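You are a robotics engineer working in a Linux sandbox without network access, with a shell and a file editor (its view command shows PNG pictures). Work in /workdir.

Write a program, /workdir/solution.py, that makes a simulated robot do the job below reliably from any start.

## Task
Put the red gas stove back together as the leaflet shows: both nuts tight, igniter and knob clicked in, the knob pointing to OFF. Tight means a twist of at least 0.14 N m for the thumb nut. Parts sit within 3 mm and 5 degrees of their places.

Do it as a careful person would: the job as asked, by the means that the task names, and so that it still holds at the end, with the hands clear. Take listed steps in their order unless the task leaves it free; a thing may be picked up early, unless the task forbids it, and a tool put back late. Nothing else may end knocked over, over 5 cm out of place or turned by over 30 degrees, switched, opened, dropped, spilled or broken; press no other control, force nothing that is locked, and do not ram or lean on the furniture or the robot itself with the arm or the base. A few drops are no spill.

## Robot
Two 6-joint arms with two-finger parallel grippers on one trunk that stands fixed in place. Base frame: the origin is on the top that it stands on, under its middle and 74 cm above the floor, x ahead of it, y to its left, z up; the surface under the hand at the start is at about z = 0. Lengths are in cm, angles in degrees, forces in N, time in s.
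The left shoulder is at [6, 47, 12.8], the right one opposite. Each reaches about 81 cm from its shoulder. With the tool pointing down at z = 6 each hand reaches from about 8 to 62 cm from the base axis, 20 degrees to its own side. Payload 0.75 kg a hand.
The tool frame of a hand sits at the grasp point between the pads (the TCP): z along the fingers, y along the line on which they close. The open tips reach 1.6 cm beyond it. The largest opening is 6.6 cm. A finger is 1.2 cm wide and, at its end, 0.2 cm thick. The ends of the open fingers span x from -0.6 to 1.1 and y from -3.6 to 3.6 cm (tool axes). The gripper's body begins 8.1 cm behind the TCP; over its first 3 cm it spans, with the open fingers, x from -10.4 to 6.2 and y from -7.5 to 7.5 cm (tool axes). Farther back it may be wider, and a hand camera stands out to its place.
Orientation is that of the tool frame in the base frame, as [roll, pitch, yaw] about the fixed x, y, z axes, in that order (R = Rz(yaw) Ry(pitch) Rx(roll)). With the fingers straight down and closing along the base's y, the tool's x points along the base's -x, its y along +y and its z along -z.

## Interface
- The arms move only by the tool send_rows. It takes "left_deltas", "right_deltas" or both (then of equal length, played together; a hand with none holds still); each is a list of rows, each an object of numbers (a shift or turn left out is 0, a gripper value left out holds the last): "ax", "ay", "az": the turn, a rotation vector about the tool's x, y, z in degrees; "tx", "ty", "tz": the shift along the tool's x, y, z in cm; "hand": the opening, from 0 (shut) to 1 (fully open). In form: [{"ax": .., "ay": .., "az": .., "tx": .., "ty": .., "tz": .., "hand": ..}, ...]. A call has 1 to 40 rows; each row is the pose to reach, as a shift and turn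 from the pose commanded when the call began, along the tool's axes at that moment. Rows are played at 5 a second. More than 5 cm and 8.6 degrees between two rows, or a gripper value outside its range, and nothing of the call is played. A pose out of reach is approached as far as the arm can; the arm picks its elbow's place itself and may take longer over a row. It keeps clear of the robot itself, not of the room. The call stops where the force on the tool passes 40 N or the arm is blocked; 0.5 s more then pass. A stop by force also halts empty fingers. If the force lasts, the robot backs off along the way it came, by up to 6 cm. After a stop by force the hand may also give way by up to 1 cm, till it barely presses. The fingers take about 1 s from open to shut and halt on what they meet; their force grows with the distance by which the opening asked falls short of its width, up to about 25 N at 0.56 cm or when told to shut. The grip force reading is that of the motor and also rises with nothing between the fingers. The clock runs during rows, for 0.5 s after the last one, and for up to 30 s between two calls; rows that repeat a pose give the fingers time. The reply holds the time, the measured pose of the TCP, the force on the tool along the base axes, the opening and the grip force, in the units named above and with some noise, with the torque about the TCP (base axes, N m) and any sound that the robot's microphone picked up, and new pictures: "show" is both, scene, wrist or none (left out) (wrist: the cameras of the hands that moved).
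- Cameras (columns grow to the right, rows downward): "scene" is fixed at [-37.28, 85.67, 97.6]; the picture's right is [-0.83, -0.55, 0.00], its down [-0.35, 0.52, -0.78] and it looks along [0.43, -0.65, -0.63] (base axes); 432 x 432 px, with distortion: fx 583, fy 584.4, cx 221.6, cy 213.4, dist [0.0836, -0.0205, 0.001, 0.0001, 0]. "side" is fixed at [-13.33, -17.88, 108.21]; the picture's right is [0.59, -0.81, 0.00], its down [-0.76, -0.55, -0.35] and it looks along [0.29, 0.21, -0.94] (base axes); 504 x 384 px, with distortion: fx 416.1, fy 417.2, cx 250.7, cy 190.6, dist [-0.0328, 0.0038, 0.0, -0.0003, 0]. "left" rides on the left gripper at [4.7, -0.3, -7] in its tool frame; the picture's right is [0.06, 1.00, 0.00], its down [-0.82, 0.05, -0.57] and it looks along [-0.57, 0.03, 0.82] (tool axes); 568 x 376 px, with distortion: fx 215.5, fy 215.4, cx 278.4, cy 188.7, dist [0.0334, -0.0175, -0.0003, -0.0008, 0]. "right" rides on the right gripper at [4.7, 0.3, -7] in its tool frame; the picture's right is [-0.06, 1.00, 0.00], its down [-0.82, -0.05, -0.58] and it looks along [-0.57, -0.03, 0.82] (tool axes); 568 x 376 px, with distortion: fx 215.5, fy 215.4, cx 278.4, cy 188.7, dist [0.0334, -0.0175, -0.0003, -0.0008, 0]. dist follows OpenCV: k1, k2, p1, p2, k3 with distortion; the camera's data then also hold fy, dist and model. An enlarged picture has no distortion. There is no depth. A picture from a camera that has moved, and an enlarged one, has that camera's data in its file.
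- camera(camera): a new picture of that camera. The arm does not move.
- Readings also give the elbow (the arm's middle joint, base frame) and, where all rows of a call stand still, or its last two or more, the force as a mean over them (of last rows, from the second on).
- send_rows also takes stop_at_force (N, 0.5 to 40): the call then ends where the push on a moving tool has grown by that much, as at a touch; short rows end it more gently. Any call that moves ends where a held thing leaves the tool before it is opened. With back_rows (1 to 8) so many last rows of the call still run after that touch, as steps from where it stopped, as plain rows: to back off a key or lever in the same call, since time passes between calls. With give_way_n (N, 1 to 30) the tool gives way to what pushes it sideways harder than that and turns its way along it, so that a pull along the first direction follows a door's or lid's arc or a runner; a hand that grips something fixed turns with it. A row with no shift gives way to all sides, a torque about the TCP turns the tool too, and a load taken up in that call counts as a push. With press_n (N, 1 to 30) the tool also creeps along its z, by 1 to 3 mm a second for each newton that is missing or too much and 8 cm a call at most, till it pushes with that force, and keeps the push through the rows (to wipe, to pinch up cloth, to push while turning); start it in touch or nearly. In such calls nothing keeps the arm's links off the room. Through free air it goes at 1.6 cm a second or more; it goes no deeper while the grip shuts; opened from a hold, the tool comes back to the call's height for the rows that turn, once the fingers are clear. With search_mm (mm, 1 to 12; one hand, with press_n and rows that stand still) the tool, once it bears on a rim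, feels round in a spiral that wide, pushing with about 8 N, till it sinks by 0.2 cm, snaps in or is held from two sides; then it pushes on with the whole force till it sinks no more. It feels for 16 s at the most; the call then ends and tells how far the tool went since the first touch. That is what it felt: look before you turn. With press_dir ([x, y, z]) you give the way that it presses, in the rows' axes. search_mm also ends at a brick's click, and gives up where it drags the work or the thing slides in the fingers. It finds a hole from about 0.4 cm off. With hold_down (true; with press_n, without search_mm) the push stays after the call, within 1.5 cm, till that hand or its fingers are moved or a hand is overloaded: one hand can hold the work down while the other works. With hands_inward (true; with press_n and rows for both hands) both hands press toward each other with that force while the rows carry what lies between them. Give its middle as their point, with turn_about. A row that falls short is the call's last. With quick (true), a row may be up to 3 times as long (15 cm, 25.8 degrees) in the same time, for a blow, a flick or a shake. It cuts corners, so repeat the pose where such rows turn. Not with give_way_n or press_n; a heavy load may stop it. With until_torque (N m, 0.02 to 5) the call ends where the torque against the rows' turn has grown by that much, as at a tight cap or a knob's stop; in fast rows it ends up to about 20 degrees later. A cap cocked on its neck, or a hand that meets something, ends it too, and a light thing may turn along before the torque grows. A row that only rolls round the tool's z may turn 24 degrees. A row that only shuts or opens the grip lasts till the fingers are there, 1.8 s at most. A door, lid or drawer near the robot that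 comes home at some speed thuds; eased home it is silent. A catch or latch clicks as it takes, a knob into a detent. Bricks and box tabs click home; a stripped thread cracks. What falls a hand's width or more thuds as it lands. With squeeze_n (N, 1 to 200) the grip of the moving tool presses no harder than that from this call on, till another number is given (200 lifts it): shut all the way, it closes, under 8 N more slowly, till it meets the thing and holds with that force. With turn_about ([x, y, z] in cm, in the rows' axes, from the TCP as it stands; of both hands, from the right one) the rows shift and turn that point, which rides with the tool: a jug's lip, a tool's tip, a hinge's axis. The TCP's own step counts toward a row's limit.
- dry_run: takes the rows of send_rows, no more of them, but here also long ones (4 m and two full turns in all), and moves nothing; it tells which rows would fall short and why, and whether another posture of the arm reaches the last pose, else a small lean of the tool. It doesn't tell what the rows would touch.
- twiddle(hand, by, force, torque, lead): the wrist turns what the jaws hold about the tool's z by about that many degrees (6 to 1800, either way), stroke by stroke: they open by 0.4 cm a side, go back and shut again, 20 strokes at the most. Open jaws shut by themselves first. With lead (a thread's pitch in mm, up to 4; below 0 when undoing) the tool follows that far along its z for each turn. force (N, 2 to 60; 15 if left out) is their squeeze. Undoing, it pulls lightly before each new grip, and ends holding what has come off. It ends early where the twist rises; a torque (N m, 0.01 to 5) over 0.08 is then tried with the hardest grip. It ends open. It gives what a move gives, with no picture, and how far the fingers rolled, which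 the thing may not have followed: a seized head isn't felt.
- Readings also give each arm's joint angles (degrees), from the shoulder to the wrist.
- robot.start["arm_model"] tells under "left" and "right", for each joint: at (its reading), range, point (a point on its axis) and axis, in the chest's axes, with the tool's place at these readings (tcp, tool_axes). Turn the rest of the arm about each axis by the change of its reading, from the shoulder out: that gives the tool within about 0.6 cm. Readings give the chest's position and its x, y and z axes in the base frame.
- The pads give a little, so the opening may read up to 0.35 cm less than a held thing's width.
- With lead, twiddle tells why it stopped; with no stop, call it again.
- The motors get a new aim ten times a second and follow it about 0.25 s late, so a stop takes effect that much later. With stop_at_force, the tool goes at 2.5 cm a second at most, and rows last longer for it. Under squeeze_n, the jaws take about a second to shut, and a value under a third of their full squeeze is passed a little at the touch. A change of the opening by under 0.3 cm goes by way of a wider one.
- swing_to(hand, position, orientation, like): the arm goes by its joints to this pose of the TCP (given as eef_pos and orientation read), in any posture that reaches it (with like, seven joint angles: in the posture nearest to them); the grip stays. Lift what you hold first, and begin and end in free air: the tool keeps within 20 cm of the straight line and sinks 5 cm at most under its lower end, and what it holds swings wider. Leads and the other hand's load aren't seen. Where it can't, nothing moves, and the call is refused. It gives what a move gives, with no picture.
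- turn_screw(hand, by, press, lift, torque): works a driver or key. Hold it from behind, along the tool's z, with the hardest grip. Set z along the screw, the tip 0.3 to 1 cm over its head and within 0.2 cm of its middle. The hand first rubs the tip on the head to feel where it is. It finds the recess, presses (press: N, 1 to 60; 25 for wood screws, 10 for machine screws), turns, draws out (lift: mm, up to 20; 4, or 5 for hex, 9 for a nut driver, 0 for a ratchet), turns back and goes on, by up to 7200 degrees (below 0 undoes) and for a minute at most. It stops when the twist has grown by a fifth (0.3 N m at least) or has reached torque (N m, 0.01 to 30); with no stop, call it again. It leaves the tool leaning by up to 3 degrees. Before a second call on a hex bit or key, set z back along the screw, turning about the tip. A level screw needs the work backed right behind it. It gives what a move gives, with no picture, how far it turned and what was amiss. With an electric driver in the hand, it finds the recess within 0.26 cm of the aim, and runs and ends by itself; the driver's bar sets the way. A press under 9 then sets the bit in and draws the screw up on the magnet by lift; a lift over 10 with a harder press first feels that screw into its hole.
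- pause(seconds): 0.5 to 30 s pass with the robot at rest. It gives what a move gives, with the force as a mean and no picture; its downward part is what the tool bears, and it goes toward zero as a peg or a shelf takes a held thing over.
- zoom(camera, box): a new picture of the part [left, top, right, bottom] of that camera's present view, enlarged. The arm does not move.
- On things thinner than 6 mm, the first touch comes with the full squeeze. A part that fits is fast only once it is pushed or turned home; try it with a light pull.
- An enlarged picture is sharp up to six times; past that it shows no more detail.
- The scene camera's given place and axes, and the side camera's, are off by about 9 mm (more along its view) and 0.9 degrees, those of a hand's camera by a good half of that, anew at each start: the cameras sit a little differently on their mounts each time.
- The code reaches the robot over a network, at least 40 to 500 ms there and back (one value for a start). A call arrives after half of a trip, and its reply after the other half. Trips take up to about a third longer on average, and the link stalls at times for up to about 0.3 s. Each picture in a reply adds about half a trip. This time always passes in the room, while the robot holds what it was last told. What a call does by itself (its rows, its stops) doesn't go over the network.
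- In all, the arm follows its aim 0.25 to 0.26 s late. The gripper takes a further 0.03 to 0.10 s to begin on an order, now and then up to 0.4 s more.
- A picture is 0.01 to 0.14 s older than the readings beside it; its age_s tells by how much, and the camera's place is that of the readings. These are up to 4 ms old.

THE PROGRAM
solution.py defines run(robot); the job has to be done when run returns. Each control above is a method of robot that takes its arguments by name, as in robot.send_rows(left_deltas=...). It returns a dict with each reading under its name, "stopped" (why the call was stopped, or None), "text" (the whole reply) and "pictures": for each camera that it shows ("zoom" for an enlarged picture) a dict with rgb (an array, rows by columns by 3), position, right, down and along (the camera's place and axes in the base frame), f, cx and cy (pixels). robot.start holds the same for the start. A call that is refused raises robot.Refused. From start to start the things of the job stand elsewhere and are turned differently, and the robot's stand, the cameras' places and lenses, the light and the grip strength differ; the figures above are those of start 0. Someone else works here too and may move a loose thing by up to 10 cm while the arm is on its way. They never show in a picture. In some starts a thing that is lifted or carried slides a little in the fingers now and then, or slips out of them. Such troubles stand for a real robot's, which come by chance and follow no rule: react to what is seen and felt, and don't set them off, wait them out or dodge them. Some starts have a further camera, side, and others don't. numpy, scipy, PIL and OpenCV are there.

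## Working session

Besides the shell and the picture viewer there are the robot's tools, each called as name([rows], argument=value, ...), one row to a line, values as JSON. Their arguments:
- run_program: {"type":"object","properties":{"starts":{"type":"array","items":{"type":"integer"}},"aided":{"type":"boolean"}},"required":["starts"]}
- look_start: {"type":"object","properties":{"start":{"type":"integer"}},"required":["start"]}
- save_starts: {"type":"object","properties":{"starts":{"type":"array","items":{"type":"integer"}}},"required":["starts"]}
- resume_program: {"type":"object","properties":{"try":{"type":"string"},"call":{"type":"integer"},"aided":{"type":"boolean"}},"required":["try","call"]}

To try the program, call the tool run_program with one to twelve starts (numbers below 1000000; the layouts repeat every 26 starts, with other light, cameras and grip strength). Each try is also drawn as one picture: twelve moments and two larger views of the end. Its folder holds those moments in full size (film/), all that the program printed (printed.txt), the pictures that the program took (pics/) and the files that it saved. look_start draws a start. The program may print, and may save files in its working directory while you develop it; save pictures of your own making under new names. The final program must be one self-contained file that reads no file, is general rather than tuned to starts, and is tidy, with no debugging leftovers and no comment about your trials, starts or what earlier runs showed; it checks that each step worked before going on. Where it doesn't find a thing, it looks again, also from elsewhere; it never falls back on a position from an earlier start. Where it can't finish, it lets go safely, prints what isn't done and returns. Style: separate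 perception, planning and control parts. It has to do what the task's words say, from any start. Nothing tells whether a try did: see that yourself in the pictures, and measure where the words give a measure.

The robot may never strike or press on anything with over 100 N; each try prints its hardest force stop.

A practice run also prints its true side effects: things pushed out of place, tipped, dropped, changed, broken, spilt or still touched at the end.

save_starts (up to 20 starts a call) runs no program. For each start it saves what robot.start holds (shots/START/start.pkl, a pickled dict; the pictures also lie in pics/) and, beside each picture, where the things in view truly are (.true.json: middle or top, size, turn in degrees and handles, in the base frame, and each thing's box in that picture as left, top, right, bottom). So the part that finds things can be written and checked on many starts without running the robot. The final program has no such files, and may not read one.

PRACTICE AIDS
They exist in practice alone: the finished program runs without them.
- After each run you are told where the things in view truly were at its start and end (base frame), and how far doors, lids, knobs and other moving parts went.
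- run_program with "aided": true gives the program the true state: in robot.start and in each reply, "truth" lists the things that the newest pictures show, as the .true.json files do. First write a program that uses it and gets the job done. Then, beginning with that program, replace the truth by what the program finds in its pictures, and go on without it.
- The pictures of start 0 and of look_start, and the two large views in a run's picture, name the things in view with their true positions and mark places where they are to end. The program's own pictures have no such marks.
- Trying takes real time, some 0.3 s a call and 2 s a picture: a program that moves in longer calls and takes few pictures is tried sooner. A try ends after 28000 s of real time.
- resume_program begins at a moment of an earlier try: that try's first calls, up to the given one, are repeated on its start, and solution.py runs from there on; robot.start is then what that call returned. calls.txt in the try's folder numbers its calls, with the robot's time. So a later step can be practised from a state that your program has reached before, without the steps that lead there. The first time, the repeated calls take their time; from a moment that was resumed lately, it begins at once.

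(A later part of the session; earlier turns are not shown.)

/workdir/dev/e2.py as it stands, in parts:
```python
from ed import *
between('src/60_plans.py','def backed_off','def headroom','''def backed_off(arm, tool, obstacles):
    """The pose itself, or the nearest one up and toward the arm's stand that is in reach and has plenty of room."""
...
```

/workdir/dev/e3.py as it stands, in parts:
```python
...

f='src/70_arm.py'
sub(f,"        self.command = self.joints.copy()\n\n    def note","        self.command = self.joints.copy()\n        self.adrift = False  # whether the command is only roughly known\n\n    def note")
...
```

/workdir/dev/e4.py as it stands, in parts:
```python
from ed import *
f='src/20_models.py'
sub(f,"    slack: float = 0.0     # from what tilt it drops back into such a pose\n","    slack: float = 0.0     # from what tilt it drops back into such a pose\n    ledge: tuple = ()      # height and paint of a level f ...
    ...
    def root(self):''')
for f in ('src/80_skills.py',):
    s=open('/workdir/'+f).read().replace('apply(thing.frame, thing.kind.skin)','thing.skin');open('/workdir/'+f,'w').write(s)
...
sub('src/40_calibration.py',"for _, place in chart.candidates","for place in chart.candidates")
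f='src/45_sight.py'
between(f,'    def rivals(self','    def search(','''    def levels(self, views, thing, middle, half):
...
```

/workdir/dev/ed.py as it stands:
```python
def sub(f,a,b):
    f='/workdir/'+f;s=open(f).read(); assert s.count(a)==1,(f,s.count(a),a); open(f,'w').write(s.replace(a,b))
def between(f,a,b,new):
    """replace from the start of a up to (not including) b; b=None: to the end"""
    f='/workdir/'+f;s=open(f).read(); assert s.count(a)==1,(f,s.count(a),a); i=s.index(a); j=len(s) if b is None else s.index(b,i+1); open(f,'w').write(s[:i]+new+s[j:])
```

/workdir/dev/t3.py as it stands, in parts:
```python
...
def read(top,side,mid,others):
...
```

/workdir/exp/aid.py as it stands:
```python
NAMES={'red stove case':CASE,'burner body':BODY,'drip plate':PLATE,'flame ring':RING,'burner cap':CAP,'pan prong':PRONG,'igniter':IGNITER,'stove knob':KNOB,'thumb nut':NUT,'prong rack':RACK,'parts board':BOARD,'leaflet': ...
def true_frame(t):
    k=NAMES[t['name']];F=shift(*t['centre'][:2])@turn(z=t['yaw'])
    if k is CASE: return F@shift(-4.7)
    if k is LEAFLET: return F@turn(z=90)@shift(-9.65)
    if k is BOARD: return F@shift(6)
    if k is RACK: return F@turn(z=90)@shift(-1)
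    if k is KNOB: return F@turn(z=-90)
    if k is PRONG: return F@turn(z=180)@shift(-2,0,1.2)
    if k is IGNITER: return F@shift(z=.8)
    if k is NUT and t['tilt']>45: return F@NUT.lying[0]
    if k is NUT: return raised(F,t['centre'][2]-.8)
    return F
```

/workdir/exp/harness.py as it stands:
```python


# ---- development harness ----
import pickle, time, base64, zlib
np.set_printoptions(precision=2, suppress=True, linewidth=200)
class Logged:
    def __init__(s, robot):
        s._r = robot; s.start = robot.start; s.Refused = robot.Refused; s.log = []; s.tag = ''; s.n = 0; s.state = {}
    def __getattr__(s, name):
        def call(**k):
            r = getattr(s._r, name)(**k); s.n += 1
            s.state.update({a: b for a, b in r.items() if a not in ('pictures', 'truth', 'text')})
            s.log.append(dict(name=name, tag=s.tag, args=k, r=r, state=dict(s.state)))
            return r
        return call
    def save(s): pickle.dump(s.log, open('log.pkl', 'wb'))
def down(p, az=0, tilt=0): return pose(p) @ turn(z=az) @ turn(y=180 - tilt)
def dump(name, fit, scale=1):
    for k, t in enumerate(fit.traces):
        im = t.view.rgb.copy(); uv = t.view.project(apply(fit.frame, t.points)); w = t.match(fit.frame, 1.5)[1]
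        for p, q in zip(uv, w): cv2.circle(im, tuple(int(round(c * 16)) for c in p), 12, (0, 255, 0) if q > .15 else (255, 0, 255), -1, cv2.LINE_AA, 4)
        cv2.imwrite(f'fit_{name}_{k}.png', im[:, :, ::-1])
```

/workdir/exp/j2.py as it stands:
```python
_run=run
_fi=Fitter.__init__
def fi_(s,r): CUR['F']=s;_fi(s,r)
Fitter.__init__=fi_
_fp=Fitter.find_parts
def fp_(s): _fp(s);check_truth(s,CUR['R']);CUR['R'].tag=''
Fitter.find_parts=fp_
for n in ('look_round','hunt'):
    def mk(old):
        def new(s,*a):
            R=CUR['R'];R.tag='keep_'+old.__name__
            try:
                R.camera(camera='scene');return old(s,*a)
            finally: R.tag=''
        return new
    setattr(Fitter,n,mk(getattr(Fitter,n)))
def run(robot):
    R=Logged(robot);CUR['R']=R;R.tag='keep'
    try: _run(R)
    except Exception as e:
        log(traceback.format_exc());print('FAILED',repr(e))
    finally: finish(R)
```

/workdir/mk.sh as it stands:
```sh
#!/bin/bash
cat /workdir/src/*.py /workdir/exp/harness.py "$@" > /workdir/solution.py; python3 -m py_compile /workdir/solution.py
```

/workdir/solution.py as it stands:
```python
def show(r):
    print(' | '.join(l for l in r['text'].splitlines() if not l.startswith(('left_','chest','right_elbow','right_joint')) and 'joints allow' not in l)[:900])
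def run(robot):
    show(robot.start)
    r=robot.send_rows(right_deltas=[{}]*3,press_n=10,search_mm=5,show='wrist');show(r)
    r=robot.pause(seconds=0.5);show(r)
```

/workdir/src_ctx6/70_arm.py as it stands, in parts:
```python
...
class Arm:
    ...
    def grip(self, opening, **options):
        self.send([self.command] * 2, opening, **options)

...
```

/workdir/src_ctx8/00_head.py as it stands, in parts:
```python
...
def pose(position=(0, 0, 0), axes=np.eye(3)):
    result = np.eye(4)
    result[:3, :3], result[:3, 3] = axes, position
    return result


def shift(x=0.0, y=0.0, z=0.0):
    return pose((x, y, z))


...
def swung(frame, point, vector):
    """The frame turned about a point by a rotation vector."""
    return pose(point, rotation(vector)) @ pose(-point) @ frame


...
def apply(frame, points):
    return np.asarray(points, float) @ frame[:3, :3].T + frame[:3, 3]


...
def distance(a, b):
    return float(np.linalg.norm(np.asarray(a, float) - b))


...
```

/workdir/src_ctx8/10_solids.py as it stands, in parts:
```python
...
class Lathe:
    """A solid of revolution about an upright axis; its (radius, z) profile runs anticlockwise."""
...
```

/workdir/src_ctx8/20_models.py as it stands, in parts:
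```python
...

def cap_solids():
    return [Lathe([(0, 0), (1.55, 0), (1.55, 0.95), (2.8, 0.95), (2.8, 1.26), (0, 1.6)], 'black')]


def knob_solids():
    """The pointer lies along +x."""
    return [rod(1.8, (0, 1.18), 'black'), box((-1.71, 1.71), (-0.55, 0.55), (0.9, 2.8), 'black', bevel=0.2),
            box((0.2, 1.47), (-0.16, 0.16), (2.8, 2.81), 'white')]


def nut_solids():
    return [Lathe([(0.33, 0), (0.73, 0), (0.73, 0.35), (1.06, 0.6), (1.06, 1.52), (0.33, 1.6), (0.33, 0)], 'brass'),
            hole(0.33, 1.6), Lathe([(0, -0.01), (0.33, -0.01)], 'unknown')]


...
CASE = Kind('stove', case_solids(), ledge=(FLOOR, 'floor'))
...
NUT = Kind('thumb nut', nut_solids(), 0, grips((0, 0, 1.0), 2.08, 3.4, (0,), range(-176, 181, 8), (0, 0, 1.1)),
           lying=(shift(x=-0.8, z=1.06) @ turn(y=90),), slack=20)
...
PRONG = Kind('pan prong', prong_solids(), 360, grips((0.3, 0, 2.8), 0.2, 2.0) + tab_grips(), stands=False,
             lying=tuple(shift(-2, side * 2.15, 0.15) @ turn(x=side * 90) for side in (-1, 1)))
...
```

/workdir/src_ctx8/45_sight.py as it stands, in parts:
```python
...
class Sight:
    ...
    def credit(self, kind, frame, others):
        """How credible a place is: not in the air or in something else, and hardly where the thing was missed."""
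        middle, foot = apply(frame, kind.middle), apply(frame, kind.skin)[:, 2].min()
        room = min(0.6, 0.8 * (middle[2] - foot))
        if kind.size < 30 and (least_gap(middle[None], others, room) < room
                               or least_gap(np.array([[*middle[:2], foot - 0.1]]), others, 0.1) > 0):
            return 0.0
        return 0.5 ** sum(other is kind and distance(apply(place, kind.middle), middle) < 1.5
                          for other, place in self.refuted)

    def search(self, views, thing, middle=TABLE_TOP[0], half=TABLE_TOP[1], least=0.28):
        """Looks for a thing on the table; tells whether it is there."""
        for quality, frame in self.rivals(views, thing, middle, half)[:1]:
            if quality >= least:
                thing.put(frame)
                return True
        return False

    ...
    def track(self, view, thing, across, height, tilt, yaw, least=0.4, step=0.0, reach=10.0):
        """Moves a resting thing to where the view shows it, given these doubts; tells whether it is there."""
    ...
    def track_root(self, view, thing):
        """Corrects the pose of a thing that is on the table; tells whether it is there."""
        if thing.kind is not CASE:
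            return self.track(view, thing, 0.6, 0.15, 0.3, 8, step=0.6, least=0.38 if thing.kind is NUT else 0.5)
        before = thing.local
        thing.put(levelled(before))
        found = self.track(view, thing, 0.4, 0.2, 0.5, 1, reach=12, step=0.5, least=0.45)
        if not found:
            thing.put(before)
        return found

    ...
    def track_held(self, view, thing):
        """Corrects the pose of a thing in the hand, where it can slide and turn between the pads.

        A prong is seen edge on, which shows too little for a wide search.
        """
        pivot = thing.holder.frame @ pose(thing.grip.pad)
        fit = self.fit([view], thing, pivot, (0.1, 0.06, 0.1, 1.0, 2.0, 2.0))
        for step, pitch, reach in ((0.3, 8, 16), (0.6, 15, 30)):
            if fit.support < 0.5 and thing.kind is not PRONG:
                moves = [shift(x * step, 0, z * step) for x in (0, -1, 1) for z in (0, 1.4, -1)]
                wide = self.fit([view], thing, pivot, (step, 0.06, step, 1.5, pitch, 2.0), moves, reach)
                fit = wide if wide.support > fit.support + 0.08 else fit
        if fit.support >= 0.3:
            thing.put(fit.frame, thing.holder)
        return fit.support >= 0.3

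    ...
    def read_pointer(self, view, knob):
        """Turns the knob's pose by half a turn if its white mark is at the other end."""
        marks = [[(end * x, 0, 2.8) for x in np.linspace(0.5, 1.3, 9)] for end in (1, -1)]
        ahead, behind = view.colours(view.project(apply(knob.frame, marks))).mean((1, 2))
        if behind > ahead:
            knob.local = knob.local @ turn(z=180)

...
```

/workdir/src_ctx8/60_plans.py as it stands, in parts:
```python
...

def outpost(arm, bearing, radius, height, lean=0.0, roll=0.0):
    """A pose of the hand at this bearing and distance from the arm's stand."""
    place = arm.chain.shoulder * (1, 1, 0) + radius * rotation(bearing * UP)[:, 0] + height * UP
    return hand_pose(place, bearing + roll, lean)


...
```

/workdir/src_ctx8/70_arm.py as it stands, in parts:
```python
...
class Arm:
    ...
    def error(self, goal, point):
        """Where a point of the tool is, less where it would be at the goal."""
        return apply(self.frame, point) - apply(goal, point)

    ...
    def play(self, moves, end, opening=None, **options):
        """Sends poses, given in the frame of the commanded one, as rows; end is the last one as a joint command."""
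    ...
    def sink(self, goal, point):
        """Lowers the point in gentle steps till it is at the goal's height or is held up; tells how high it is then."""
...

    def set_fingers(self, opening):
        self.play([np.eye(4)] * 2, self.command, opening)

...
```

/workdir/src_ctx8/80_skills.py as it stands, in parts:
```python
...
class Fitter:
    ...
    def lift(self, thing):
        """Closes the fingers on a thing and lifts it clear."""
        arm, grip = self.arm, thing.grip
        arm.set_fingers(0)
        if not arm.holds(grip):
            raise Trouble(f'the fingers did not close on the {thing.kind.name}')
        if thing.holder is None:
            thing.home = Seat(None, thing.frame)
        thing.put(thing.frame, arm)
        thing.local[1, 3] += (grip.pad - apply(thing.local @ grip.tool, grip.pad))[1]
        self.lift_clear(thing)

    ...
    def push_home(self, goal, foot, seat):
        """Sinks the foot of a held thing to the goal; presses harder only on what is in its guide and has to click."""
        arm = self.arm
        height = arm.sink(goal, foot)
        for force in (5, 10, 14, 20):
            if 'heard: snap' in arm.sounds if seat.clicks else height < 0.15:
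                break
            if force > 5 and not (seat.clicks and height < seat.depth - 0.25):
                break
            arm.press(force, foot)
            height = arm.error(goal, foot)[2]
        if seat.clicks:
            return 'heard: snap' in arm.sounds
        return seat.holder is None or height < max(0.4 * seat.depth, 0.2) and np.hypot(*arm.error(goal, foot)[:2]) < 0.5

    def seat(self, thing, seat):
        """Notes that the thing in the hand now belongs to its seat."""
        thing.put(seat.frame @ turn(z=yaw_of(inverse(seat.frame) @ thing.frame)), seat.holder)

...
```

```bash
cd /workdir && rm -rf src_ctx9 && cp -r src src_ctx9 && cd dev && cat > e1.py <<'EOF'
from ed import *
between('src/20_models.py','def cap_solids','def nut_solids','''def cap_solids():
    """Its glossy side mirrors what is round it."""
    return [Lathe([(0, 0), (1.55, 0), (1.55, 0.7), (2.8, 0.7), (2.8, 1.39)], 'unknown'),
            Lathe([(2.8, 1.39), (2.68, 1.51), (0, 1.6)], 'black')]


def knob_solids():
    """The pointer lies along +x."""
    mark = (-0.157, 0.157)
    return [rod(1.8, (0, 1.22), 'black'), box((-1.73, 1.73), (-0.58, 0.58), (0.9, 2.84), 'black', bevel=0.3),
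            box((0.2, 1.48), mark, (2.84, 2.85), 'white'), box((1.73, 1.74), mark, (1.22, 2.5), 'white')]


''')
sub('src/45_sight.py','(end * x, 0, 2.8)','(end * x, 0, 2.84)')
sub('src/45_sight.py','''        return 0.5 ** sum(other is kind and distance(apply(place, kind.middle), middle) < 1.5
                          for other, place in self.refuted)
''','''        return 0.5 ** self.misses(kind, middle)

    def misses(self, kind, middle):
        return sum(other is kind and distance(apply(place, kind.middle), middle) < 1.5 for other, place in self.refuted)
''')
sub('src/45_sight.py','''        """Corrects the pose of a thing that is on the table; tells whether it is there."""
        if thing.kind is not CASE:
            return self.track(view, thing, 0.6, 0.15, 0.3, 8, step=0.6, least=0.38 if thing.kind is NUT else 0.5)
''','''        """Corrects the pose of a thing that is on the table; tells whether it is there.

        A round thing needs less support than one with straight edges, and so does one that keeps turning up there.
        """
        if thing.kind is not CASE:
            least = (0.5 if thing.kind.period else 0.36) * 0.8 ** min(self.misses(thing.kind, thing.middle), 2)
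            return self.track(view, thing, 0.6, 0.15, 0.3, 8, step=0.6, least=least)
''')
sub('src/45_sight.py','''        A prong is seen edge on, which shows too little for a wide search.
        """
        pivot = thing.holder.frame @ pose(thing.grip.pad)
        fit = self.fit([view], thing, pivot, (0.1, 0.06, 0.1, 1.0, 2.0, 2.0))
''','''        A prong lies flat between them and is seen edge on, which shows too little for a wide search.
        """
        pivot = thing.holder.frame @ pose(thing.grip.pad)
        spread = (0.08, 0.02, 0.06, 0.2, 1.5, 0.5) if thing.kind is PRONG else (0.1, 0.06, 0.1, 1.0, 2.0, 2.0)
        fit = self.fit([view], thing, pivot, spread)
''')
sub('src/80_skills.py','''        thing.local[1, 3] += (grip.pad - apply(thing.local @ grip.tool, grip.pad))[1]
''','''        thing.local = between_pads(thing.local, grip)
''')
sub('src/60_plans.py','''def outpost(''','''def between_pads(local, grip):
    """A thing's pose in the tool's frame, once the shutting pads have centred and squared it."""
    tool = local @ grip.tool
    point = apply(tool, grip.pad)
    return shift(y=-point[1]) @ swung(local, point, np.degrees(np.cross(tool[:3, 1], (0, 1, 0))))


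def outpost(''')
sub('src/70_arm.py','''    def set_fingers(''','''    def feel_round(self):
        """Bears down and lets the held thing feel its way into its guide."""
        with suppress(Trouble):
            self.play([np.eye(4)] * 3, self.command, press_n=10, search_mm=5, press_dir=(-self.read[2, :3]).tolist())
        self.command, self.adrift = self.joints.copy(), True

    def set_fingers(''')
sub('src/80_skills.py','''        height = arm.sink(goal, foot)
        for force in''','''        height = arm.sink(goal, foot)
        if seat.clicks and height > seat.depth - 0.25:
            arm.feel_round()
            height = arm.error(goal, foot)[2]
        for force in''')
EOF
python3 e1.py && cd .. && sed -n 60,300p src/60_plans.py
```

```text
    """The pose itself, or the nearest one up and toward the arm's stand that is in reach and has plenty of room."""
    tool = drawn_in(arm, tool)
    for _ in range(25):
        if clearance(tool, FULL_OPENING, obstacles) >= 2:
            break
        inward = (arm.chain.shoulder - tool[:3, 3]) * (1, 1, 0)
        tool = pose(unit(inward) * (np.linalg.norm(inward) > 28) + 0.4 * UP) @ tool
    return tool


def headroom(points, obstacles, room):
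    """How far the points must rise to have that much room."""
    return next((height for height in np.arange(0, 9, 0.5) if least_gap(points + height * UP, obstacles, room) >= room), 9)


def plan_way(arm, goal, obstacles, load=None):
    """Joint readings that lead over the obstacles to the goal; load holds the points of a held thing."""
    outline = np.concatenate([finger_points(arm.opening), HAND_POINTS, *([] if load is None else [load])])
    chain = arm.chain

    def room(joints):
        """The gap to the known things, and the height over the table."""
        points = apply(chain.forward(joints + arm.offsets), outline)
        return least_gap(points, obstacles, 3.0), points[:, 2].min()

    def climb(tool, height, radius):
        rise = max(height - tool[2, 3], 0)
        steps = [arm.solve(drawn_in(arm, raised(tool, part))) for part in np.linspace(0, rise, int(rise / 3) + 2)[1:]]
        top = drawn_in(arm, raised(tool, rise))
        inward = (chain.shoulder - top[:3, 3]) * (1, 1, 0)
        if np.linalg.norm(inward) > radius:
            steps.append(arm.solve(pose(inward - radius * unit(inward)) @ top))
        return [np.clip(step, chain.LOWEST + 2, chain.HIGHEST - 2) for step in steps]

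    end = arm.solve(goal)
    ends = room(arm.joints), room(end)
    ways = [[end]] + [climb(arm.frame, height, radius) + climb(goal, height, radius)[::-1] + [end]
                      for height in (10, 15, 20, 25, 31) for radius in (np.inf, 33, 25)]
    best, best_slack = None, -np.inf
    for way in ways:
        steps = np.concatenate([np.linspace(a, b, int(np.abs(b - a).max() / 3) + 2)[1:]
                                for a, b in zip([arm.joints, *way], way)])
        places = np.array([apply(chain.forward(step + arm.offsets), TIPS) for step in steps])
        asides = [np.linalg.norm((places - apply(tool, TIPS))[:, :2], axis=1) for tool in (arm.frame, goal)]
        needed = np.minimum(*(np.multiply(gaps, 0.8) - 0.15 + 0.3 * aside[:, None] for gaps, aside in zip(ends, asides)))
        slack = ([room(step) for step in steps] - np.minimum(needed, (2.5, 7.0))).min()
        if slack > best_slack:
            best, best_slack = way, slack
        if slack >= 0:
            break
    if best_slack < -1.5:
        raise Trouble(f'no free way for the {arm.side} arm')
    return best


@dataclass
class Move:
    """One arm takes a thing, seen as source, in this grip and brings it to the seat."""

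    arm: object
    grip: Grip
    source: np.ndarray
    seat: Seat
    cost: float = 0.0


def slant(tool):
    """A cost for how far the hand leans, which it does best round the line on which it closes."""
    lean = 180 - tilt_of(tool)
    return (lean / 21) ** 2 + (tool[2, 1] / 0.15) ** 2 + 0.15 * (tool[2, 0] > 0.05) + NO_WAY * (lean > 57)


def strain(arm, tool):
    """A cost for the hand's slant, and for how near to its limits the arm is at this pose and just above it."""
    joints = arm.chain.solve(tool)
    room = min(arm.chain.room(joints), arm.chain.room(arm.chain.solve(raised(tool, 2.5))))
    return (slant(tool) + max(14 - room, 0) ** 2 / 40 + NO_WAY * (room < 2)
            + (joints[5] / 200) ** 2 + (joints[3] / 100) ** 2)


def crowding(arm, tool, opening, obstacles):
    """A cost for how near the hand is to the obstacles, and to the arm's stand, from which the robot keeps off."""
    room, fingers = clearance(tool, opening, obstacles), apply(tool, finger_points(opening))
    from_stand = np.linalg.norm((fingers[fingers[:, 2] < 11] - arm.chain.shoulder)[:, :2], axis=1).min(initial=99)
    return (0.2 / room if room > 0.05 else NO_WAY - 10 * room) + 2 * max(12.5 - from_stand, 0) ** 2


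def viewpoint(arm, scene, thing, back, height, lean, across=None):
    """The handiest pose, so far short of a thing and so high over it, for a free view of it.

    If across is given, the camera should look across that heading.
    """
    obstacles, others, skin, rated = scene.obstacles(), scene.obstacles(thing), thing.skin, []
    for azimuth in yaw_of(arm.frame) + np.arange(0, 360, 30):
        ideal = hand_pose(thing.middle - back * rotation(azimuth * UP)[:, 0] + height * UP, azimuth, lean)
        if strain(arm, ideal) < NO_WAY:
            rise = headroom(apply(ideal, finger_points(FULL_OPENING)), obstacles, 2.0)
            tool = backed_off(arm, raised(ideal, rise), obstacles)
            eye = apply(tool, arm.mount[:3, 3])
            hidden = cast_rays(others, eye, unit(skin - eye))[0] < np.linalg.norm(skin - eye, axis=1) - 0.3
            along = 0 if across is None else np.cos(np.radians(azimuth - across))
            cost = (strain(arm, tool) + crowding(arm, tool, FULL_OPENING, obstacles)
                    + 0.4 * distance(tool[:3, 3], ideal[:3, 3]) + 15 * hidden.mean() + 6 * along ** 2)
            rated.append((cost, tool))
    return min(rated, key=itemgetter(0))[1] if rated else short_of(arm, thing.middle, back, thing.middle[2] + height, lean)


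def best_turn(arm, options, grip, obstacles, limit=np.inf):
    """(cost, pose) of the best among these poses of a thing for the hand to be at it; no pose if all pass limit."""
    best = limit, None
    rated = [(strain(arm, option @ grip.tool), option) for option in options if slant(option @ grip.tool) < limit]
    for cost, option in sorted(rated, key=itemgetter(0)):
        if cost >= best[0]:
            break
        best = min(best, (cost + crowding(arm, option @ grip.tool, grip.gape, obstacles), option), key=itemgetter(0))
    return best


def tipped(kind, frame, grip):
    """A pose on the table, tipped as far as the thing drops back from if that makes the hand lean less."""
    tool = frame @ grip.tool
    angle = min(180 - tilt_of(tool) - 28, kind.slack)
    if angle <= 0 or abs(tool[2, 1]) > 0.2:
        return frame
    result = swung(frame, apply(frame, kind.middle), angle * unit(np.cross(UP, tool[:3, 2])))
    return raised(result, apply(frame, kind.skin)[:, 2].min() - apply(result, kind.skin)[:, 2].min())


def best_seating(arm, kind, seat, grip, obstacles, limit=np.inf):
    """(cost, pose) of the best way to hold a thing in its seat; no pose if all pass limit."""
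    if seat.thread:
        return best_screwing(arm, seat, grip, limit)
    options = [raised(seat.frame, grip.short) @ spin for spin in kind.turns]
    if seat.holder is None:
        options = [tipped(kind, option, grip) for option in options]
    return best_turn(arm, options, grip, obstacles, limit)


def best_screwing(arm, seat, grip, limit):
    """(cost, pose) of a nut from which the wrist can roll through a stroke; at full stretch it tilts a little."""
    best, foot = (limit, None), seat.frame[:3, 3]
    sideways = unit(np.cross(foot - arm.chain.shoulder, UP))
    for angle, tilt in itertools.product(STROKE_HEADINGS, (0, 2, 4, 6, 8)):
        option = swung(seat.frame @ turn(z=angle - yaw_of(grip.tool)), foot, tilt * sideways)
        cost = max(strain(arm, option @ grip.tool @ turn(z=roll)) for roll in (0, STROKE))
        cost += (DETOUR / 2 + tilt ** 2 / 30) * (tilt > 0) + NO_WAY * (tilt_of(grip.tool) < 175)
        best = min(best, (cost, option), key=itemgetter(0))
    return best


def plan_move(arms, kind, source, seat, obstacles, limit=NO_WAY):
    """The best way for one of the arms to bring a thing from source to the seat, or None if all pass limit."""
    arms = [arm for arm in arms if all(level_distance(arm.chain.shoulder, end[:3, 3]) < 80 for end in (source, seat.frame))]
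    sources, best = [source @ spin for spin in kind.turns], None
    rated = [(min(slant(frame @ grip.tool) for frame in sources), grip) for grip in kind.grips]
    for (least, grip), arm in itertools.product(sorted(rated, key=itemgetter(0)), arms):
        if least >= limit:
            break
        taking, taken = best_turn(arm, sources, grip, obstacles, limit)
        if taken is not None:
            seating, seated = best_seating(arm, kind, seat, grip, obstacles, limit - taking)
            if seated is not None:
                limit = taking + seating
                best = Move(arm, grip, taken, seat, limit)
    return best


def plan_route(arms, thing, seat, stops, obstacles):
    """The first move of the best route to the seat: straight there, or by a stop from which either arm takes it on."""
    best = plan_move(arms, thing.kind, thing.frame, seat, obstacles)
    least = best.cost if best else NO_WAY
    for stop in stops if least > DETOUR else ():
        second = plan_move(arms, thing.kind, stop.frame, seat, obstacles, least - DETOUR)
        first = second and plan_move(arms, thing.kind, thing.frame, stop, obstacles, least - DETOUR - second.cost)
        if first:
            best, least = first, first.cost + second.cost + DETOUR
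    return best


def free_places(scene, thing, arms, count):
    """Poses of free places on the table, some way apart, the handiest for all these arms first."""
    obstacles, rated, places = scene.obstacles(thing), [], []
    for place in itertools.product(np.arange(2, 54, 2.5), np.arange(-50, 51, 2.5)):
        reaches = [level_distance(arm.chain.shoulder, place) for arm in arms]
        if max(reaches) < 68 and min(reaches) > 22:
            column = [(*place, z) for z in (0.5, 2, 4, 8)]
            room = min(solid.gap(apply(inverse(frame), column)).min() for solids, frame in obstacles for solid in solids)
            room -= thing.kind.size / 2
            if room > 1.5:
                rated.append((max(max(reaches) - 54, 0) + 8 / room + 0.02 * level_distance(thing.middle, place), place))
    for _, place in sorted(rated):
        if all(distance(place, other) > 4.5 for other in places):
            places.append(place)
    return [shift(*place) for place in places[:count]]


def upright_stops(scene, thing, arms, spare_seats):
    """Yields the seats in which a thing can wait upright, those within reach of the nearest arm last."""
    yield from spare_seats
    if thing.kind.stands:
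        places = free_places(scene, thing, arms, 6) + free_places(scene, thing, [nearest(arms, thing.frame)], 2)
        yield from (Seat(None, place) for place in places)


def lying_stops(scene, thing, arms):
    """Yields places where a thing can be laid on its side, turned in several ways."""
    for place in free_places(scene, thing, [nearest(arms, thing.frame)], 1):
        for yaw, rest in itertools.product(range(0, 360, 45), thing.kind.lying):
            yield Seat(None, place @ turn(z=yaw) @ rest)


def plan_step(scene, arms, thing, seat, spare_seats):
    """The next move toward the seat. A fallen thing that cannot get there by one stop is first stood up."""
    obstacles = scene.obstacles(thing)
    move = plan_route(arms, thing, seat, upright_stops(scene, thing, arms, spare_seats), obstacles)
    if move is None and tilt_of(thing.frame) > 45:
        for stop in reversed([seat, *upright_stops(scene, thing, arms, spare_seats)]):
            move = move or plan_route(arms, thing, stop, lying_stops(scene, thing, arms), obstacles)
    return move


def is_fast(thing, seat):
    """Whether a thing that was put into a seat which locks it is still there."""
    return ((seat.clicks or seat.thread) and thing.holder is seat.holder and tilt_of(thing.frame) < 10
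            and level_distance(thing.frame[:3, 3], seat.frame[:3, 3]) < 0.4)


def nearest(arms, frame):
    return min(arms, key=lambda arm: distance(arm.chain.shoulder, frame[:3, 3]))


def best_pairing(scene, arms, things, seats):
    """(thing, seat) pairs such that as few things as possible need a stop on their way."""
    def cost(thing, seat):
        move = plan_move(arms, thing.kind, thing.frame, seat, scene.obstacles(thing), 2 * DETOUR)
        return move.cost if move else 2 * DETOUR

    pairings = [list(zip(order, seats)) for order in itertools.permutations(things)]
    return min(pairings, key=lambda pairs: sum(cost(*pair) for pair in pairs))
```

```bash
cd /workdir; cat exp/d1.py; grep -i "knob" runs/022_start178/printed.txt | head -5; ls runs/022_start178 | grep -v fit_
```

```text
# ---- experiment: drop nuts again and again, read them ----
def _run(robot):
    F=Fitter(robot);F.survey();F.take_bearings();F.find_parts();rng=np.random.default_rng(int(abs(robot.start['left_eef_pos'][0])*1000))
    sc=F.scene;stove=sc.one(CASE);nuts=sc.all(NUT)
    for k in range(9):
        nut=nuts[k%2]
        try:
            for _ in range(3):
                if F.examine(nut): break
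                F.miss(nut)
            obstacles=sc.obstacles(nut);arm=nearest(F.arms,nut.frame);best=None
            for g in NUT.grips:
                c,T=best_turn(arm,[nut.frame@s for s in NUT.turns],g,obstacles,best[0] if best else NO_WAY)
                if T is not None: best=(c,T,g)
            if best is None: log('NO GRIP');continue
            if not F.reach_for(nut,Move(arm,best[2],best[1],Seat(None,np.eye(4)),best[0])): continue
            F.lift(nut)
            if k in (4,7): p=apply(stove.frame,(rng.choice([-1,1])*5,rng.uniform(-4,4),10))
            else: p=free_places(sc,nut,[arm],8)[rng.integers(8)][:3,3]+(0,0,rng.uniform(4,8))
            F.go(arm,short_of(arm,p,0,p[2],rng.uniform(-30,30),rng.uniform(-40,40)));arm.set_fingers(4);nut.put(shift(*nut.middle[:2]));F.let_go(4);F.look_round(nut)
        except (Trouble,DeadEnd) as e:
            log('EXC',e)
            with suppress(Trouble,DeadEnd):
                if not F.empty_hand(nut): F.look_round(nut)
    F.wind_up()
calls.txt
dev.txt
film
film.png
fits.pkl
log.pkl
pics
printed.txt
solution.py
```

```bash
cd /workdir && grep -h "release knob" runs/02[02]_start*/dev.txt | grep "foot 6" | cut -c1-150; grep -h "release igniter" runs/022_start*/dev.txt | cut -c1-150 | head -3
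```

```text
 566  1616   release knob True [0.00 0.00 0.00|0.0 -0.0 -0.2] TRUE [14.8 -7.2  8.1] (mine [14.9 -7.2  8.1]) foot 6.6 yaw 0 tilt 2
 554  1571   release knob True [0.00 -0.00 0.00|-0.0 0.0 -0.2] TRUE [14.9 -7.2  8. ] foot 6.6 yaw 0 tilt 0 (mine [14.9 -7.3  8.1] y-90 t0)
 609  1699   release knob True [0.00 0.00 -0.00|0.0 0.0 -0.2] TRUE [14.8 -7.2  8.1] foot 6.5 yaw 0 tilt 3 (mine [14.9 -7.3  8.1] y-90 t2)
 739  1930   release knob True [-0.00 0.00 0.00|0.0 0.0 0.3] TRUE [14.7 -7.2  8. ] foot 6.6 yaw 0 tilt 0 (mine [14.9 -7.2  8.1] y-90 t1)
 520  1546   release knob True [-0.00 0.00 0.00|-0.0 0.0 0.2] TRUE [14.7 -7.3  8.1] foot 6.6 yaw -1 tilt 2 (mine [14.9 -7.2  8.1] y-90 t0)
 656  1766   release knob True [0.00 -0.00 -0.00|0.0 -0.0 0.3] TRUE [14.8 -7.3  8. ] foot 6.6 yaw 0 tilt 0 (mine [14.9 -7.2  8.1] y-90 t0)
 607  1833   release knob True [-0.00 0.00 0.00|-0.0 -0.0 -0.4] TRUE [14.9 -7.1  8.1] foot 6.6 yaw 0 tilt 2 (mine [14.9 -7.2  8.1] y-90 t0)
  40   147   release igniter True [0.00 0.00 0.00|-0.0 -0.0 60.0] TRUE [ 4.  -0.1  5.7] foot 2.9 yaw -75 tilt 0 (mine [4.  0.  5.7] y60 t0)
  35   135   release igniter True [0.00 0.00 -0.00|0.0 0.0 149.9] TRUE [4.  0.  5.7] foot 2.9 yaw 51 tilt 0 (mine [4.  0.  5.7] y150 t0)
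  36   143   release igniter True [-0.00 0.00 0.00|-0.0 -0.0 135.1] TRUE [ 4.  -0.   5.7] foot 2.9 yaw 45 tilt 0 (mine [4.  0.  5.7] y135 t0)
```

```bash
cd /workdir && ./mk.sh exp/aid.py exp/watch.py exp/j2.py
```

```text
(no output)
```

run_program(starts=[208,210,212,213,215,216,218,221], aided=true)

```text
start 208: the program ran to its end; ended at 1677 s after 790 calls; force stops 0; side effects: none; picture: runs/024_start208/film.png
truly, at the start (base frame, cm): red stove case middle [22.0, -0.4, 4.3], turned 176.0 degrees; burner body middle [11.7, 21.5, 2.4], turned 101.0 degrees; drip plate middle [34.3, 23.7, 1.0], turned 83.0 degrees; flame ring middle [17.6, 37.9, 0.9], turned -160.0 degrees; burner cap middle [37.5, -43.3, 0.8], turned 95.0 degrees; pan prong middle [36.4, -24.3, 3.4], turned -180.0 degrees; pan prong middle [36.4, -28.3, 3.4], turned -180.0 degrees; pan prong middle [36.4, -32.3, 3.4], turned -180.0 degrees; pan prong middle [36.4, -36.3, 3.4], turned -180.0 degrees; igniter middle [25.3, -30.9, 3.6], turned -91.0 degrees; stove knob middle [18.5, -21.3, 1.4], turned 19.0 degrees; thumb nut middle [22.4, -38.0, 0.8], turned 147.0 degrees; thumb nut middle [5.1, -19.1, 0.8], turned -2.0 degrees; prong rack middle [35.4, -30.3, 1.2], turned -90.0 degrees; parts board middle [25.4, -24.9, 1.0], turned -91.0 degrees; leaflet middle [57.6, 0.4, 13.3], turned -90.0 degrees
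truly, at the end (base frame, cm): red stove case middle [22.0, -1.4, 4.3], turned 173.0 degrees; burner body middle [26.6, -2.0, 5.0], turned 173.0 degrees; drip plate middle [26.5, -1.8, 7.0], turned 83.0 degrees; flame ring middle [26.6, -1.9, 7.6], turned 144.0 degrees; burner cap middle [37.5, -43.3, 0.8], turned 95.0 degrees; pan prong middle [36.4, -24.3, 3.4], turned -180.0 degrees; pan prong middle [36.4, -28.3, 3.4], turned -180.0 degrees; pan prong middle [36.4, -32.3, 3.4], turned -180.0 degrees; pan prong middle [36.4, -36.3, 3.4], turned -180.0 degrees; igniter middle [22.7, -1.5, 5.7], turned -66.0 degrees; stove knob middle [18.5, -21.3, 1.4], turned 19.0 degrees; thumb nut middle [27.3, 3.8, 3.7], turned 43.0 degrees; thumb nut middle [26.0, -7.7, 3.7], turned -157.0 degrees; prong rack middle [35.4, -30.3, 1.2], turned -90.0 degrees; parts board middle [25.4, -25.0, 1.0], turned -91.0 degrees
Trying again: stopped in row 8 (left hand): the held thing left the tool.
Trying again: the drip plate does not go into its place.
Trying again: the hand does not get to the flame ring.
Trying again: the hand does not get to the flame ring.
Trying again: the hand does not get to the flame ring.
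Trying again: the hand does not get to the flame ring.
Trying again: the flame ring does not sit right.
Trying again: the flame ring does not sit right.
Giving up: the flame ring could not be fitted. Not fitted: flame ring, burner cap, first prong, second prong, third prong, fourth prong, knob.

start 210: the program ran to its end; ended at 1545 s after 547 calls; force stops 0; side effects: none; picture: runs/024_start210/film.png
truly, at the start (base frame, cm): red stove case middle [36.8, -1.6, 4.3], turned -78.0 degrees; burner body middle [10.4, 27.4, 2.4], turned -77.0 degrees; drip plate middle [40.5, 36.2, 1.0], turned -5.0 degrees; flame ring middle [20.1, 46.1, 0.9], turned 134.0 degrees; burner cap middle [15.2, -5.6, 0.8], turned 80.0 degrees; pan prong middle [42.0, -28.7, 3.4], turned -163.0 degrees; pan prong middle [43.2, -32.5, 3.4], turned -163.0 degrees; pan prong middle [44.4, -36.4, 3.4], turned -163.0 degrees; pan prong middle [45.6, -40.2, 3.4], turned -163.0 degrees; igniter middle [27.2, -34.9, 3.6], turned -96.0 degrees; stove knob middle [12.6, -34.0, 1.4], turned 49.0 degrees; thumb nut middle [11.2, -22.0, 0.8], turned 152.0 degrees; thumb nut middle [17.0, -17.2, 0.8], turned -149.0 degrees; prong rack middle [42.9, -34.8, 1.2], turned -73.0 degrees; parts board middle [27.8, -28.9, 1.0], turned -96.0 degrees; leaflet middle [62.9, 0.0, 13.3], turned -90.0 degrees
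truly, at the end (base frame, cm): red stove case middle [36.6, -1.6, 4.3], turned -77.0 degrees; burner body middle [35.5, 2.9, 5.0], turned -77.0 degrees; drip plate middle [35.4, 2.8, 7.0], turned -77.0 degrees; flame ring middle [35.5, 2.8, 7.6], turned 102.0 degrees; burner cap middle [35.5, 2.8, 8.6], turned 93.0 degrees; pan prong middle [31.2, -4.0, 8.5], turned -122.0 degrees; pan prong middle [42.2, -1.4, 8.5], turned -32.0 degrees; pan prong middle [28.5, 7.0, 8.5], turned 148.0 degrees; pan prong middle [39.5, 9.6, 8.5], turned 58.0 degrees; igniter middle [36.4, -0.9, 5.7], turned -62.0 degrees; stove knob middle [31.9, -13.1, 8.0], turned -77.0 degrees; thumb nut middle [29.8, 1.6, 3.7], turned -46.0 degrees; thumb nut middle [41.1, 4.3, 3.7], turned 136.0 degrees; prong rack middle [43.2, -34.8, 1.2], turned -72.0 degrees; parts board middle [27.8, -28.9, 1.0], turned -96.0 degrees
The stove is put together.

start 212: the program ran to its end; ended at 1583 s after 552 calls; force stops 0; side effects: none; picture: runs/024_start212/film.png
truly, at the start (base frame, cm): red stove case middle [36.7, 8.6, 4.3], turned -86.0 degrees; burner body middle [21.4, 35.1, 2.4], turned -70.0 degrees; drip plate middle [43.0, 39.9, 1.0], turned 160.0 degrees; flame ring middle [24.8, 55.0, 0.9], turned -73.0 degrees; burner cap middle [17.8, -14.5, 0.8], turned -92.0 degrees; pan prong middle [43.6, -16.5, 3.4], turned 179.0 degrees; pan prong middle [43.6, -20.5, 3.4], turned 179.0 degrees; pan prong middle [43.6, -24.5, 3.4], turned 179.0 degrees; pan prong middle [43.5, -28.5, 3.4], turned 179.0 degrees; igniter middle [27.3, -24.7, 3.6], turned -103.0 degrees; stove knob middle [15.6, -27.6, 1.4], turned 158.0 degrees; thumb nut middle [30.6, -30.2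, 0.8], turned -154.0 degrees; thumb nut middle [20.8, 0.1, 0.8], turned -165.0 degrees; parts board middle [28.6, -18.8, 1.0], turned -103.0 degrees; prong rack middle [42.6, -22.5, 1.2], turned -91.0 degrees; leaflet middle [61.9, 4.3, 13.3], turned -90.0 degrees
truly, at the end (base frame, cm): red stove case middle [37.2, 8.4, 4.3], turned -87.0 degrees; burner body middle [36.9, 13.1, 5.0], turned -87.0 degrees; drip plate middle [36.8, 12.9, 7.0], turned 93.0 degrees; flame ring middle [37.0, 13.1, 7.6], turned -147.0 degrees; burner cap middle [37.0, 13.0, 8.6], turned -60.0 degrees; pan prong middle [31.5, 6.9, 8.5], turned -132.0 degrees; pan prong middle [42.7, 7.6, 8.4], turned -42.0 degrees; pan prong middle [30.9, 18.3, 8.5], turned 138.0 degrees; pan prong middle [42.1, 18.9, 8.5], turned 48.0 degrees; igniter middle [37.2, 9.1, 5.7], turned -102.0 degrees; stove knob middle [30.6, -2.1, 8.0], turned -86.0 degrees; thumb nut middle [31.2, 12.7, 3.7], turned -168.0 degrees; thumb nut middle [42.7, 13.4, 3.7], turned 135.0 degrees; prong rack middle [42.5, -22.5, 1.2], turned -91.0 degrees; parts board middle [28.5, -18.8, 1.0], turned -103.0 degrees
The stove is put together.

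start 213: the program ran to its end; ended at 1751 s after 629 calls; force stops 0; side effects: none; picture: runs/024_start213/film.png
truly, at the start (base frame, cm): red stove case middle [22.6, 13.0, 4.3], turned -91.0 degrees; burner body middle [-7.5, 18.4, 2.4], turned 170.0 degrees; drip plate middle [38.9, 44.2, 1.0], turned -93.0 degrees; flame ring middle [4.4, 32.6, 0.9], turned -63.0 degrees; burner cap middle [13.1, -27.8, 0.8], turned 6.0 degrees; pan prong middle [41.8, -15.3, 3.4], turned 170.0 degrees; pan prong middle [41.1, -19.2, 3.4], turned 170.0 degrees; pan prong middle [40.4, -23.2, 3.4], turned 170.0 degrees; pan prong middle [39.6, -27.1, 3.4], turned 170.0 degrees; igniter middle [20.6, -24.1, 3.6], turned -90.0 degrees; stove knob middle [20.3, -34.5, 1.4], turned -136.0 degrees; thumb nut middle [31.0, -7.2, 0.8], turned -17.0 degrees; thumb nut middle [14.8, -8.1, 0.8], turned -165.0 degrees; prong rack middle [39.7, -21.0, 1.2], turned -100.0 degrees; parts board middle [20.6, -18.1, 1.0], turned -90.0 degrees; leaflet middle [52.9, 10.0, 13.3], turned -90.0 degrees
truly, at the end (base frame, cm): red stove case middle [23.1, 12.9, 4.3], turned -93.0 degrees; burner body middle [23.3, 17.5, 5.0], turned -93.0 degrees; drip plate middle [23.5, 17.7, 7.0], turned 177.0 degrees; flame ring middle [23.4, 17.5, 7.6], turned -19.0 degrees; burner cap middle [23.4, 17.5, 8.6], turned 94.0 degrees; pan prong middle [17.5, 12.3, 8.5], turned -138.0 degrees; pan prong middle [28.9, 11.8, 8.5], turned -48.0 degrees; pan prong middle [18.1, 23.6, 8.5], turned 133.0 degrees; pan prong middle [29.4, 23.1, 8.5], turned 42.0 degrees; igniter middle [23.1, 13.6, 5.7], turned -78.0 degrees; stove knob middle [15.4, 3.1, 8.0], turned -92.0 degrees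; thumb nut middle [17.5, 17.8, 3.7], turned 136.0 degrees; thumb nut middle [29.1, 17.3, 3.7], turned 121.0 degrees; prong rack middle [39.7, -20.8, 1.2], turned -101.0 degrees; parts board middle [20.6, -18.1, 1.0], turned -90.0 degrees
The stove is put together.

start 215: the program ran to its end; ended at 1246 s after 456 calls; force stops 0; side effects: none; picture: runs/024_start215/film.png
truly, at the start (base frame, cm): red stove case middle [30.0, -2.8, 4.3], turned 91.0 degrees; burner body middle [11.2, 8.9, 2.4], turned 174.0 degrees; drip plate middle [31.1, 26.5, 1.0], turned -83.0 degrees; flame ring middle [35.9, 46.6, 0.9], turned -171.0 degrees; burner cap middle [-0.1, -15.4, 0.8], turned 175.0 degrees; pan prong middle [43.9, -23.8, 3.4], turned 173.0 degrees; pan prong middle [43.4, -27.8, 3.4], turned 173.0 degrees; pan prong middle [42.9, -31.8, 3.4], turned 173.0 degrees; pan prong middle [42.5, -35.7, 3.4], turned 173.0 degrees; igniter middle [26.4, -35.5, 3.6], turned -120.0 degrees; stove knob middle [38.9, -45.1, 1.4], turned -82.0 degrees; thumb nut middle [10.3, -14.9, 0.8], turned -50.0 degrees; thumb nut middle [18.9, -36.7, 0.8], turned -119.0 degrees; parts board middle [29.3, -30.3, 1.0], turned -120.0 degrees; prong rack middle [42.2, -29.7, 1.2], turned -97.0 degrees; leaflet middle [57.1, 5.7, 13.3], turned -90.0 degrees
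truly, at the end (base frame, cm): red stove case middle [30.1, -2.7, 4.3], turned 91.0 degrees; burner body middle [30.3, -7.4, 5.0], turned 91.0 degrees; drip plate middle [30.1, -7.6, 7.0], turned -179.0 degrees; flame ring middle [30.2, -7.3, 7.6], turned 114.0 degrees; burner cap middle [30.1, -7.4, 8.6], turned 100.0 degrees; pan prong middle [24.4, -13.3, 8.5], turned -133.0 degrees; pan prong middle [35.8, -13.1, 8.5], turned -44.0 degrees; pan prong middle [24.3, -2.0, 8.5], turned 136.0 degrees; pan prong middle [35.7, -1.8, 8.5], turned 46.0 degrees; igniter middle [30.1, -3.4, 5.7], turned -89.0 degrees; stove knob middle [37.1, 7.5, 8.0], turned 92.0 degrees; thumb nut middle [24.4, -7.5, 3.7], turned 86.0 degrees; thumb nut middle [36.0, -7.3, 3.7], turned 42.0 degrees; parts board middle [29.3, -30.3, 1.0], turned -120.0 degrees; prong rack middle [42.3, -29.7, 1.2], turned -97.0 degrees
The stove is put together.

start 216: the program ran to its end; ended at 1689 s after 555 calls; force stops 0; side effects: none; picture: runs/024_start216/film.png
truly, at the start (base frame, cm): red stove case middle [33.0, 0.2, 4.3], turned -90.0 degrees; burner body middle [15.5, 29.5, 2.4], turned 28.0 degrees; drip plate middle [38.9, 30.2, 1.0], turned -6.0 degrees; flame ring middle [14.8, 3.3, 0.9], turned -76.0 degrees; burner cap middle [10.6, -10.0, 0.8], turned 152.0 degrees; pan prong middle [44.1, -19.5, 3.4], turned 177.0 degrees; pan prong middle [43.9, -23.5, 3.4], turned 177.0 degrees; pan prong middle [43.8, -27.5, 3.4], turned 177.0 degrees; pan prong middle [43.6, -31.5, 3.4], turned 177.0 degrees; igniter middle [30.8, -32.4, 3.6], turned -106.0 degrees; stove knob middle [13.9, -20.9, 1.4], turned -149.0 degrees; thumb nut middle [48.1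, -6.2, 0.8], turned 138.0 degrees; thumb nut middle [19.9, -43.4, 0.8], turned -5.0 degrees; parts board middle [32.5, -26.7, 1.0], turned -106.0 degrees; prong rack middle [42.9, -25.5, 1.2], turned -93.0 degrees
truly, at the end (base frame, cm): red stove case middle [32.5, 0.4, 4.3], turned -87.0 degrees; burner body middle [32.3, 5.2, 5.0], turned 93.0 degrees; drip plate middle [32.2, 5.0, 7.0], turned 3.0 degrees; flame ring middle [32.4, 5.1, 7.6], turned -103.0 degrees; burner cap middle [32.4, 5.1, 8.6], turned -176.0 degrees; pan prong middle [26.8, -0.9, 8.5], turned -132.0 degrees; pan prong middle [38.1, -0.4, 8.5], turned -41.0 degrees; pan prong middle [26.2, 10.3, 8.5], turned 138.0 degrees; pan prong middle [37.5, 10.9, 8.5], turned 48.0 degrees; igniter middle [32.4, 1.1, 5.7], turned -72.0 degrees; stove knob middle [25.8, -10.0, 8.0], turned -87.0 degrees; thumb nut middle [38.0, 5.4, 3.7], turned -26.0 degrees; thumb nut middle [26.4, 4.8, 3.7], turned -175.0 degrees; parts board middle [32.5, -26.6, 1.0], turned -106.0 degrees; prong rack middle [42.8, -25.6, 1.2], turned -92.0 degrees
WRONG board
The stove is put together.

start 218: the program ran to its end; ended at 1499 s after 426 calls; force stops 0; side effects: none; picture: runs/024_start218/film.png
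truly, at the start (base frame, cm): red stove case middle [21.9, 8.4, 4.3], turned -179.0 degrees; burner body middle [17.7, 61.6, 2.4], turned -174.0 degrees; drip plate middle [25.0, 34.5, 1.0], turned -23.0 degrees; flame ring middle [4.5, 27.2, 0.9], turned -32.0 degrees; burner cap middle [9.6, -12.3, 0.8], turned -160.0 degrees; pan prong middle [31.9, -7.5, 3.4], turned -177.0 degrees; pan prong middle [32.1, -11.5, 3.4], turned -177.0 degrees; pan prong middle [32.4, -15.5, 3.4], turned -177.0 degrees; pan prong middle [32.6, -19.4, 3.4], turned -177.0 degrees; igniter middle [17.8, -28.4, 3.6], turned -96.0 degrees; stove knob middle [32.8, -26.4, 1.4], turned 129.0 degrees; thumb nut middle [16.6, -8.2, 0.8], turned 52.0 degrees; thumb nut middle [20.7, -37.8, 0.8], turned 134.0 degrees; prong rack middle [31.3, -13.5, 1.2], turned -87.0 degrees; parts board middle [18.4, -22.4, 1.0], turned -96.0 degrees; leaflet middle [50.9, 7.3, 13.3], turned -86.0 degrees
truly, at the end (base frame, cm): red stove case middle [22.2, 8.0, 4.3], turned 179.0 degrees; burner body middle [26.9, 7.9, 5.0], turned 179.0 degrees; drip plate middle [27.0, 7.9, 7.0], turned -91.0 degrees; flame ring middle [27.0, 7.9, 7.6], turned -167.0 degrees; burner cap middle [9.6, -12.3, 0.8], turned -160.0 degrees; pan prong middle [31.9, -7.5, 3.4], turned -177.0 degrees; pan prong middle [32.1, -11.5, 3.4], turned -177.0 degrees; pan prong middle [32.4, -15.5, 3.4], turned -177.0 degrees; pan prong middle [32.6, -19.4, 3.4], turned -177.0 degrees; igniter middle [22.9, 8.0, 5.7], turned -76.0 degrees; stove knob middle [32.8, -26.4, 1.4], turned 129.0 degrees; thumb nut middle [26.9, 13.7, 3.7], turned -50.0 degrees; thumb nut middle [26.8, 2.1, 3.7], turned 63.0 degrees; parts board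 middle [18.4, -22.4, 1.0], turned -96.0 degrees
Trying again: the flame ring does not sit right.
Trying again: the flame ring does not sit right.
Trying again: the flame ring does not sit right.
Trying again: the flame ring does not sit right.
Trying again: the flame ring does not sit right.
Trying again: the flame ring does not sit right.
Giving up: the flame ring could not be fitted. Not fitted: flame ring, burner cap, first prong, second prong, third prong, fourth prong, knob.

start 221: the program ran to its end; ended at 2354 s after 936 calls; force stops 1, the hardest at 40 N; side effects: none; picture: runs/024_start221/film.png
truly, at the start (base frame, cm): red stove case middle [32.2, 5.1, 4.3], turned -89.0 degrees; burner body middle [4.1, 20.3, 2.4], turned -176.0 degrees; drip plate middle [41.9, 34.5, 1.0], turned 54.0 degrees; flame ring middle [23.3, 39.1, 0.9], turned -28.0 degrees; burner cap middle [3.4, -23.1, 0.8], turned -131.0 degrees; pan prong middle [43.5, -20.5, 3.4], turned 178.0 degrees; pan prong middle [43.3, -24.5, 3.4], turned 178.0 degrees; pan prong middle [43.2, -28.5, 3.4], turned 178.0 degrees; pan prong middle [43.0, -32.5, 3.4], turned 178.0 degrees; igniter middle [33.1, -40.7, 3.6], turned -95.0 degrees; stove knob middle [23.9, -29.2, 1.4], turned -85.0 degrees; thumb nut middle [19.3, -14.4, 0.8], turned -118.0 degrees; thumb nut middle [14.5, -22.5, 0.8], turned 1.0 degrees; prong rack middle [42.2, -26.5, 1.2], turned -92.0 degrees; parts board middle [33.6, -34.7, 1.0], turned -95.0 degrees; leaflet middle [60.9, -3.8, 13.3], turned -89.0 degrees
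truly, at the end (base frame, cm): red stove case middle [32.9, 5.3, 4.3], turned -92.0 degrees; burner body middle [33.1, 10.0, 5.0], turned -92.0 degrees; drip plate middle [33.0, 9.9, 7.0], turned -2.0 degrees; flame ring middle [33.1, 10.0, 7.6], turned -31.0 degrees; burner cap middle [33.0, 10.1, 8.6], turned -23.0 degrees; pan prong middle [27.2, 4.4, 8.5], turned -137.0 degrees; pan prong middle [38.5, 4.0, 8.5], turned -47.0 degrees; pan prong middle [27.5, 15.8, 8.5], turned 133.0 degrees; pan prong middle [38.9, 15.4, 8.5], turned 43.0 degrees; igniter middle [32.9, 6.0, 5.7], turned -47.0 degrees; stove knob middle [25.3, -4.5, 8.0], turned -92.0 degrees; thumb nut middle [38.9, 9.8, 3.7], turned -169.0 degrees; thumb nut middle [27.3, 10.2, 3.7], turned 154.0 degrees; parts board middle [33.7, -34.7, 1.0], turned -95.0 degrees; prong rack middle [40.9, -26.3, 1.2], turned -97.0 degrees
Trying again: the nut has come off its stud.
Trying again: the nut has come off its stud.
Trying again: the left arm refuses: row 2 steps farther than a row can; nothing moved.
Trying again: the flame ring does not sit right.
Trying again: the pan prong does not go into its place.
The stove is put together.
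```

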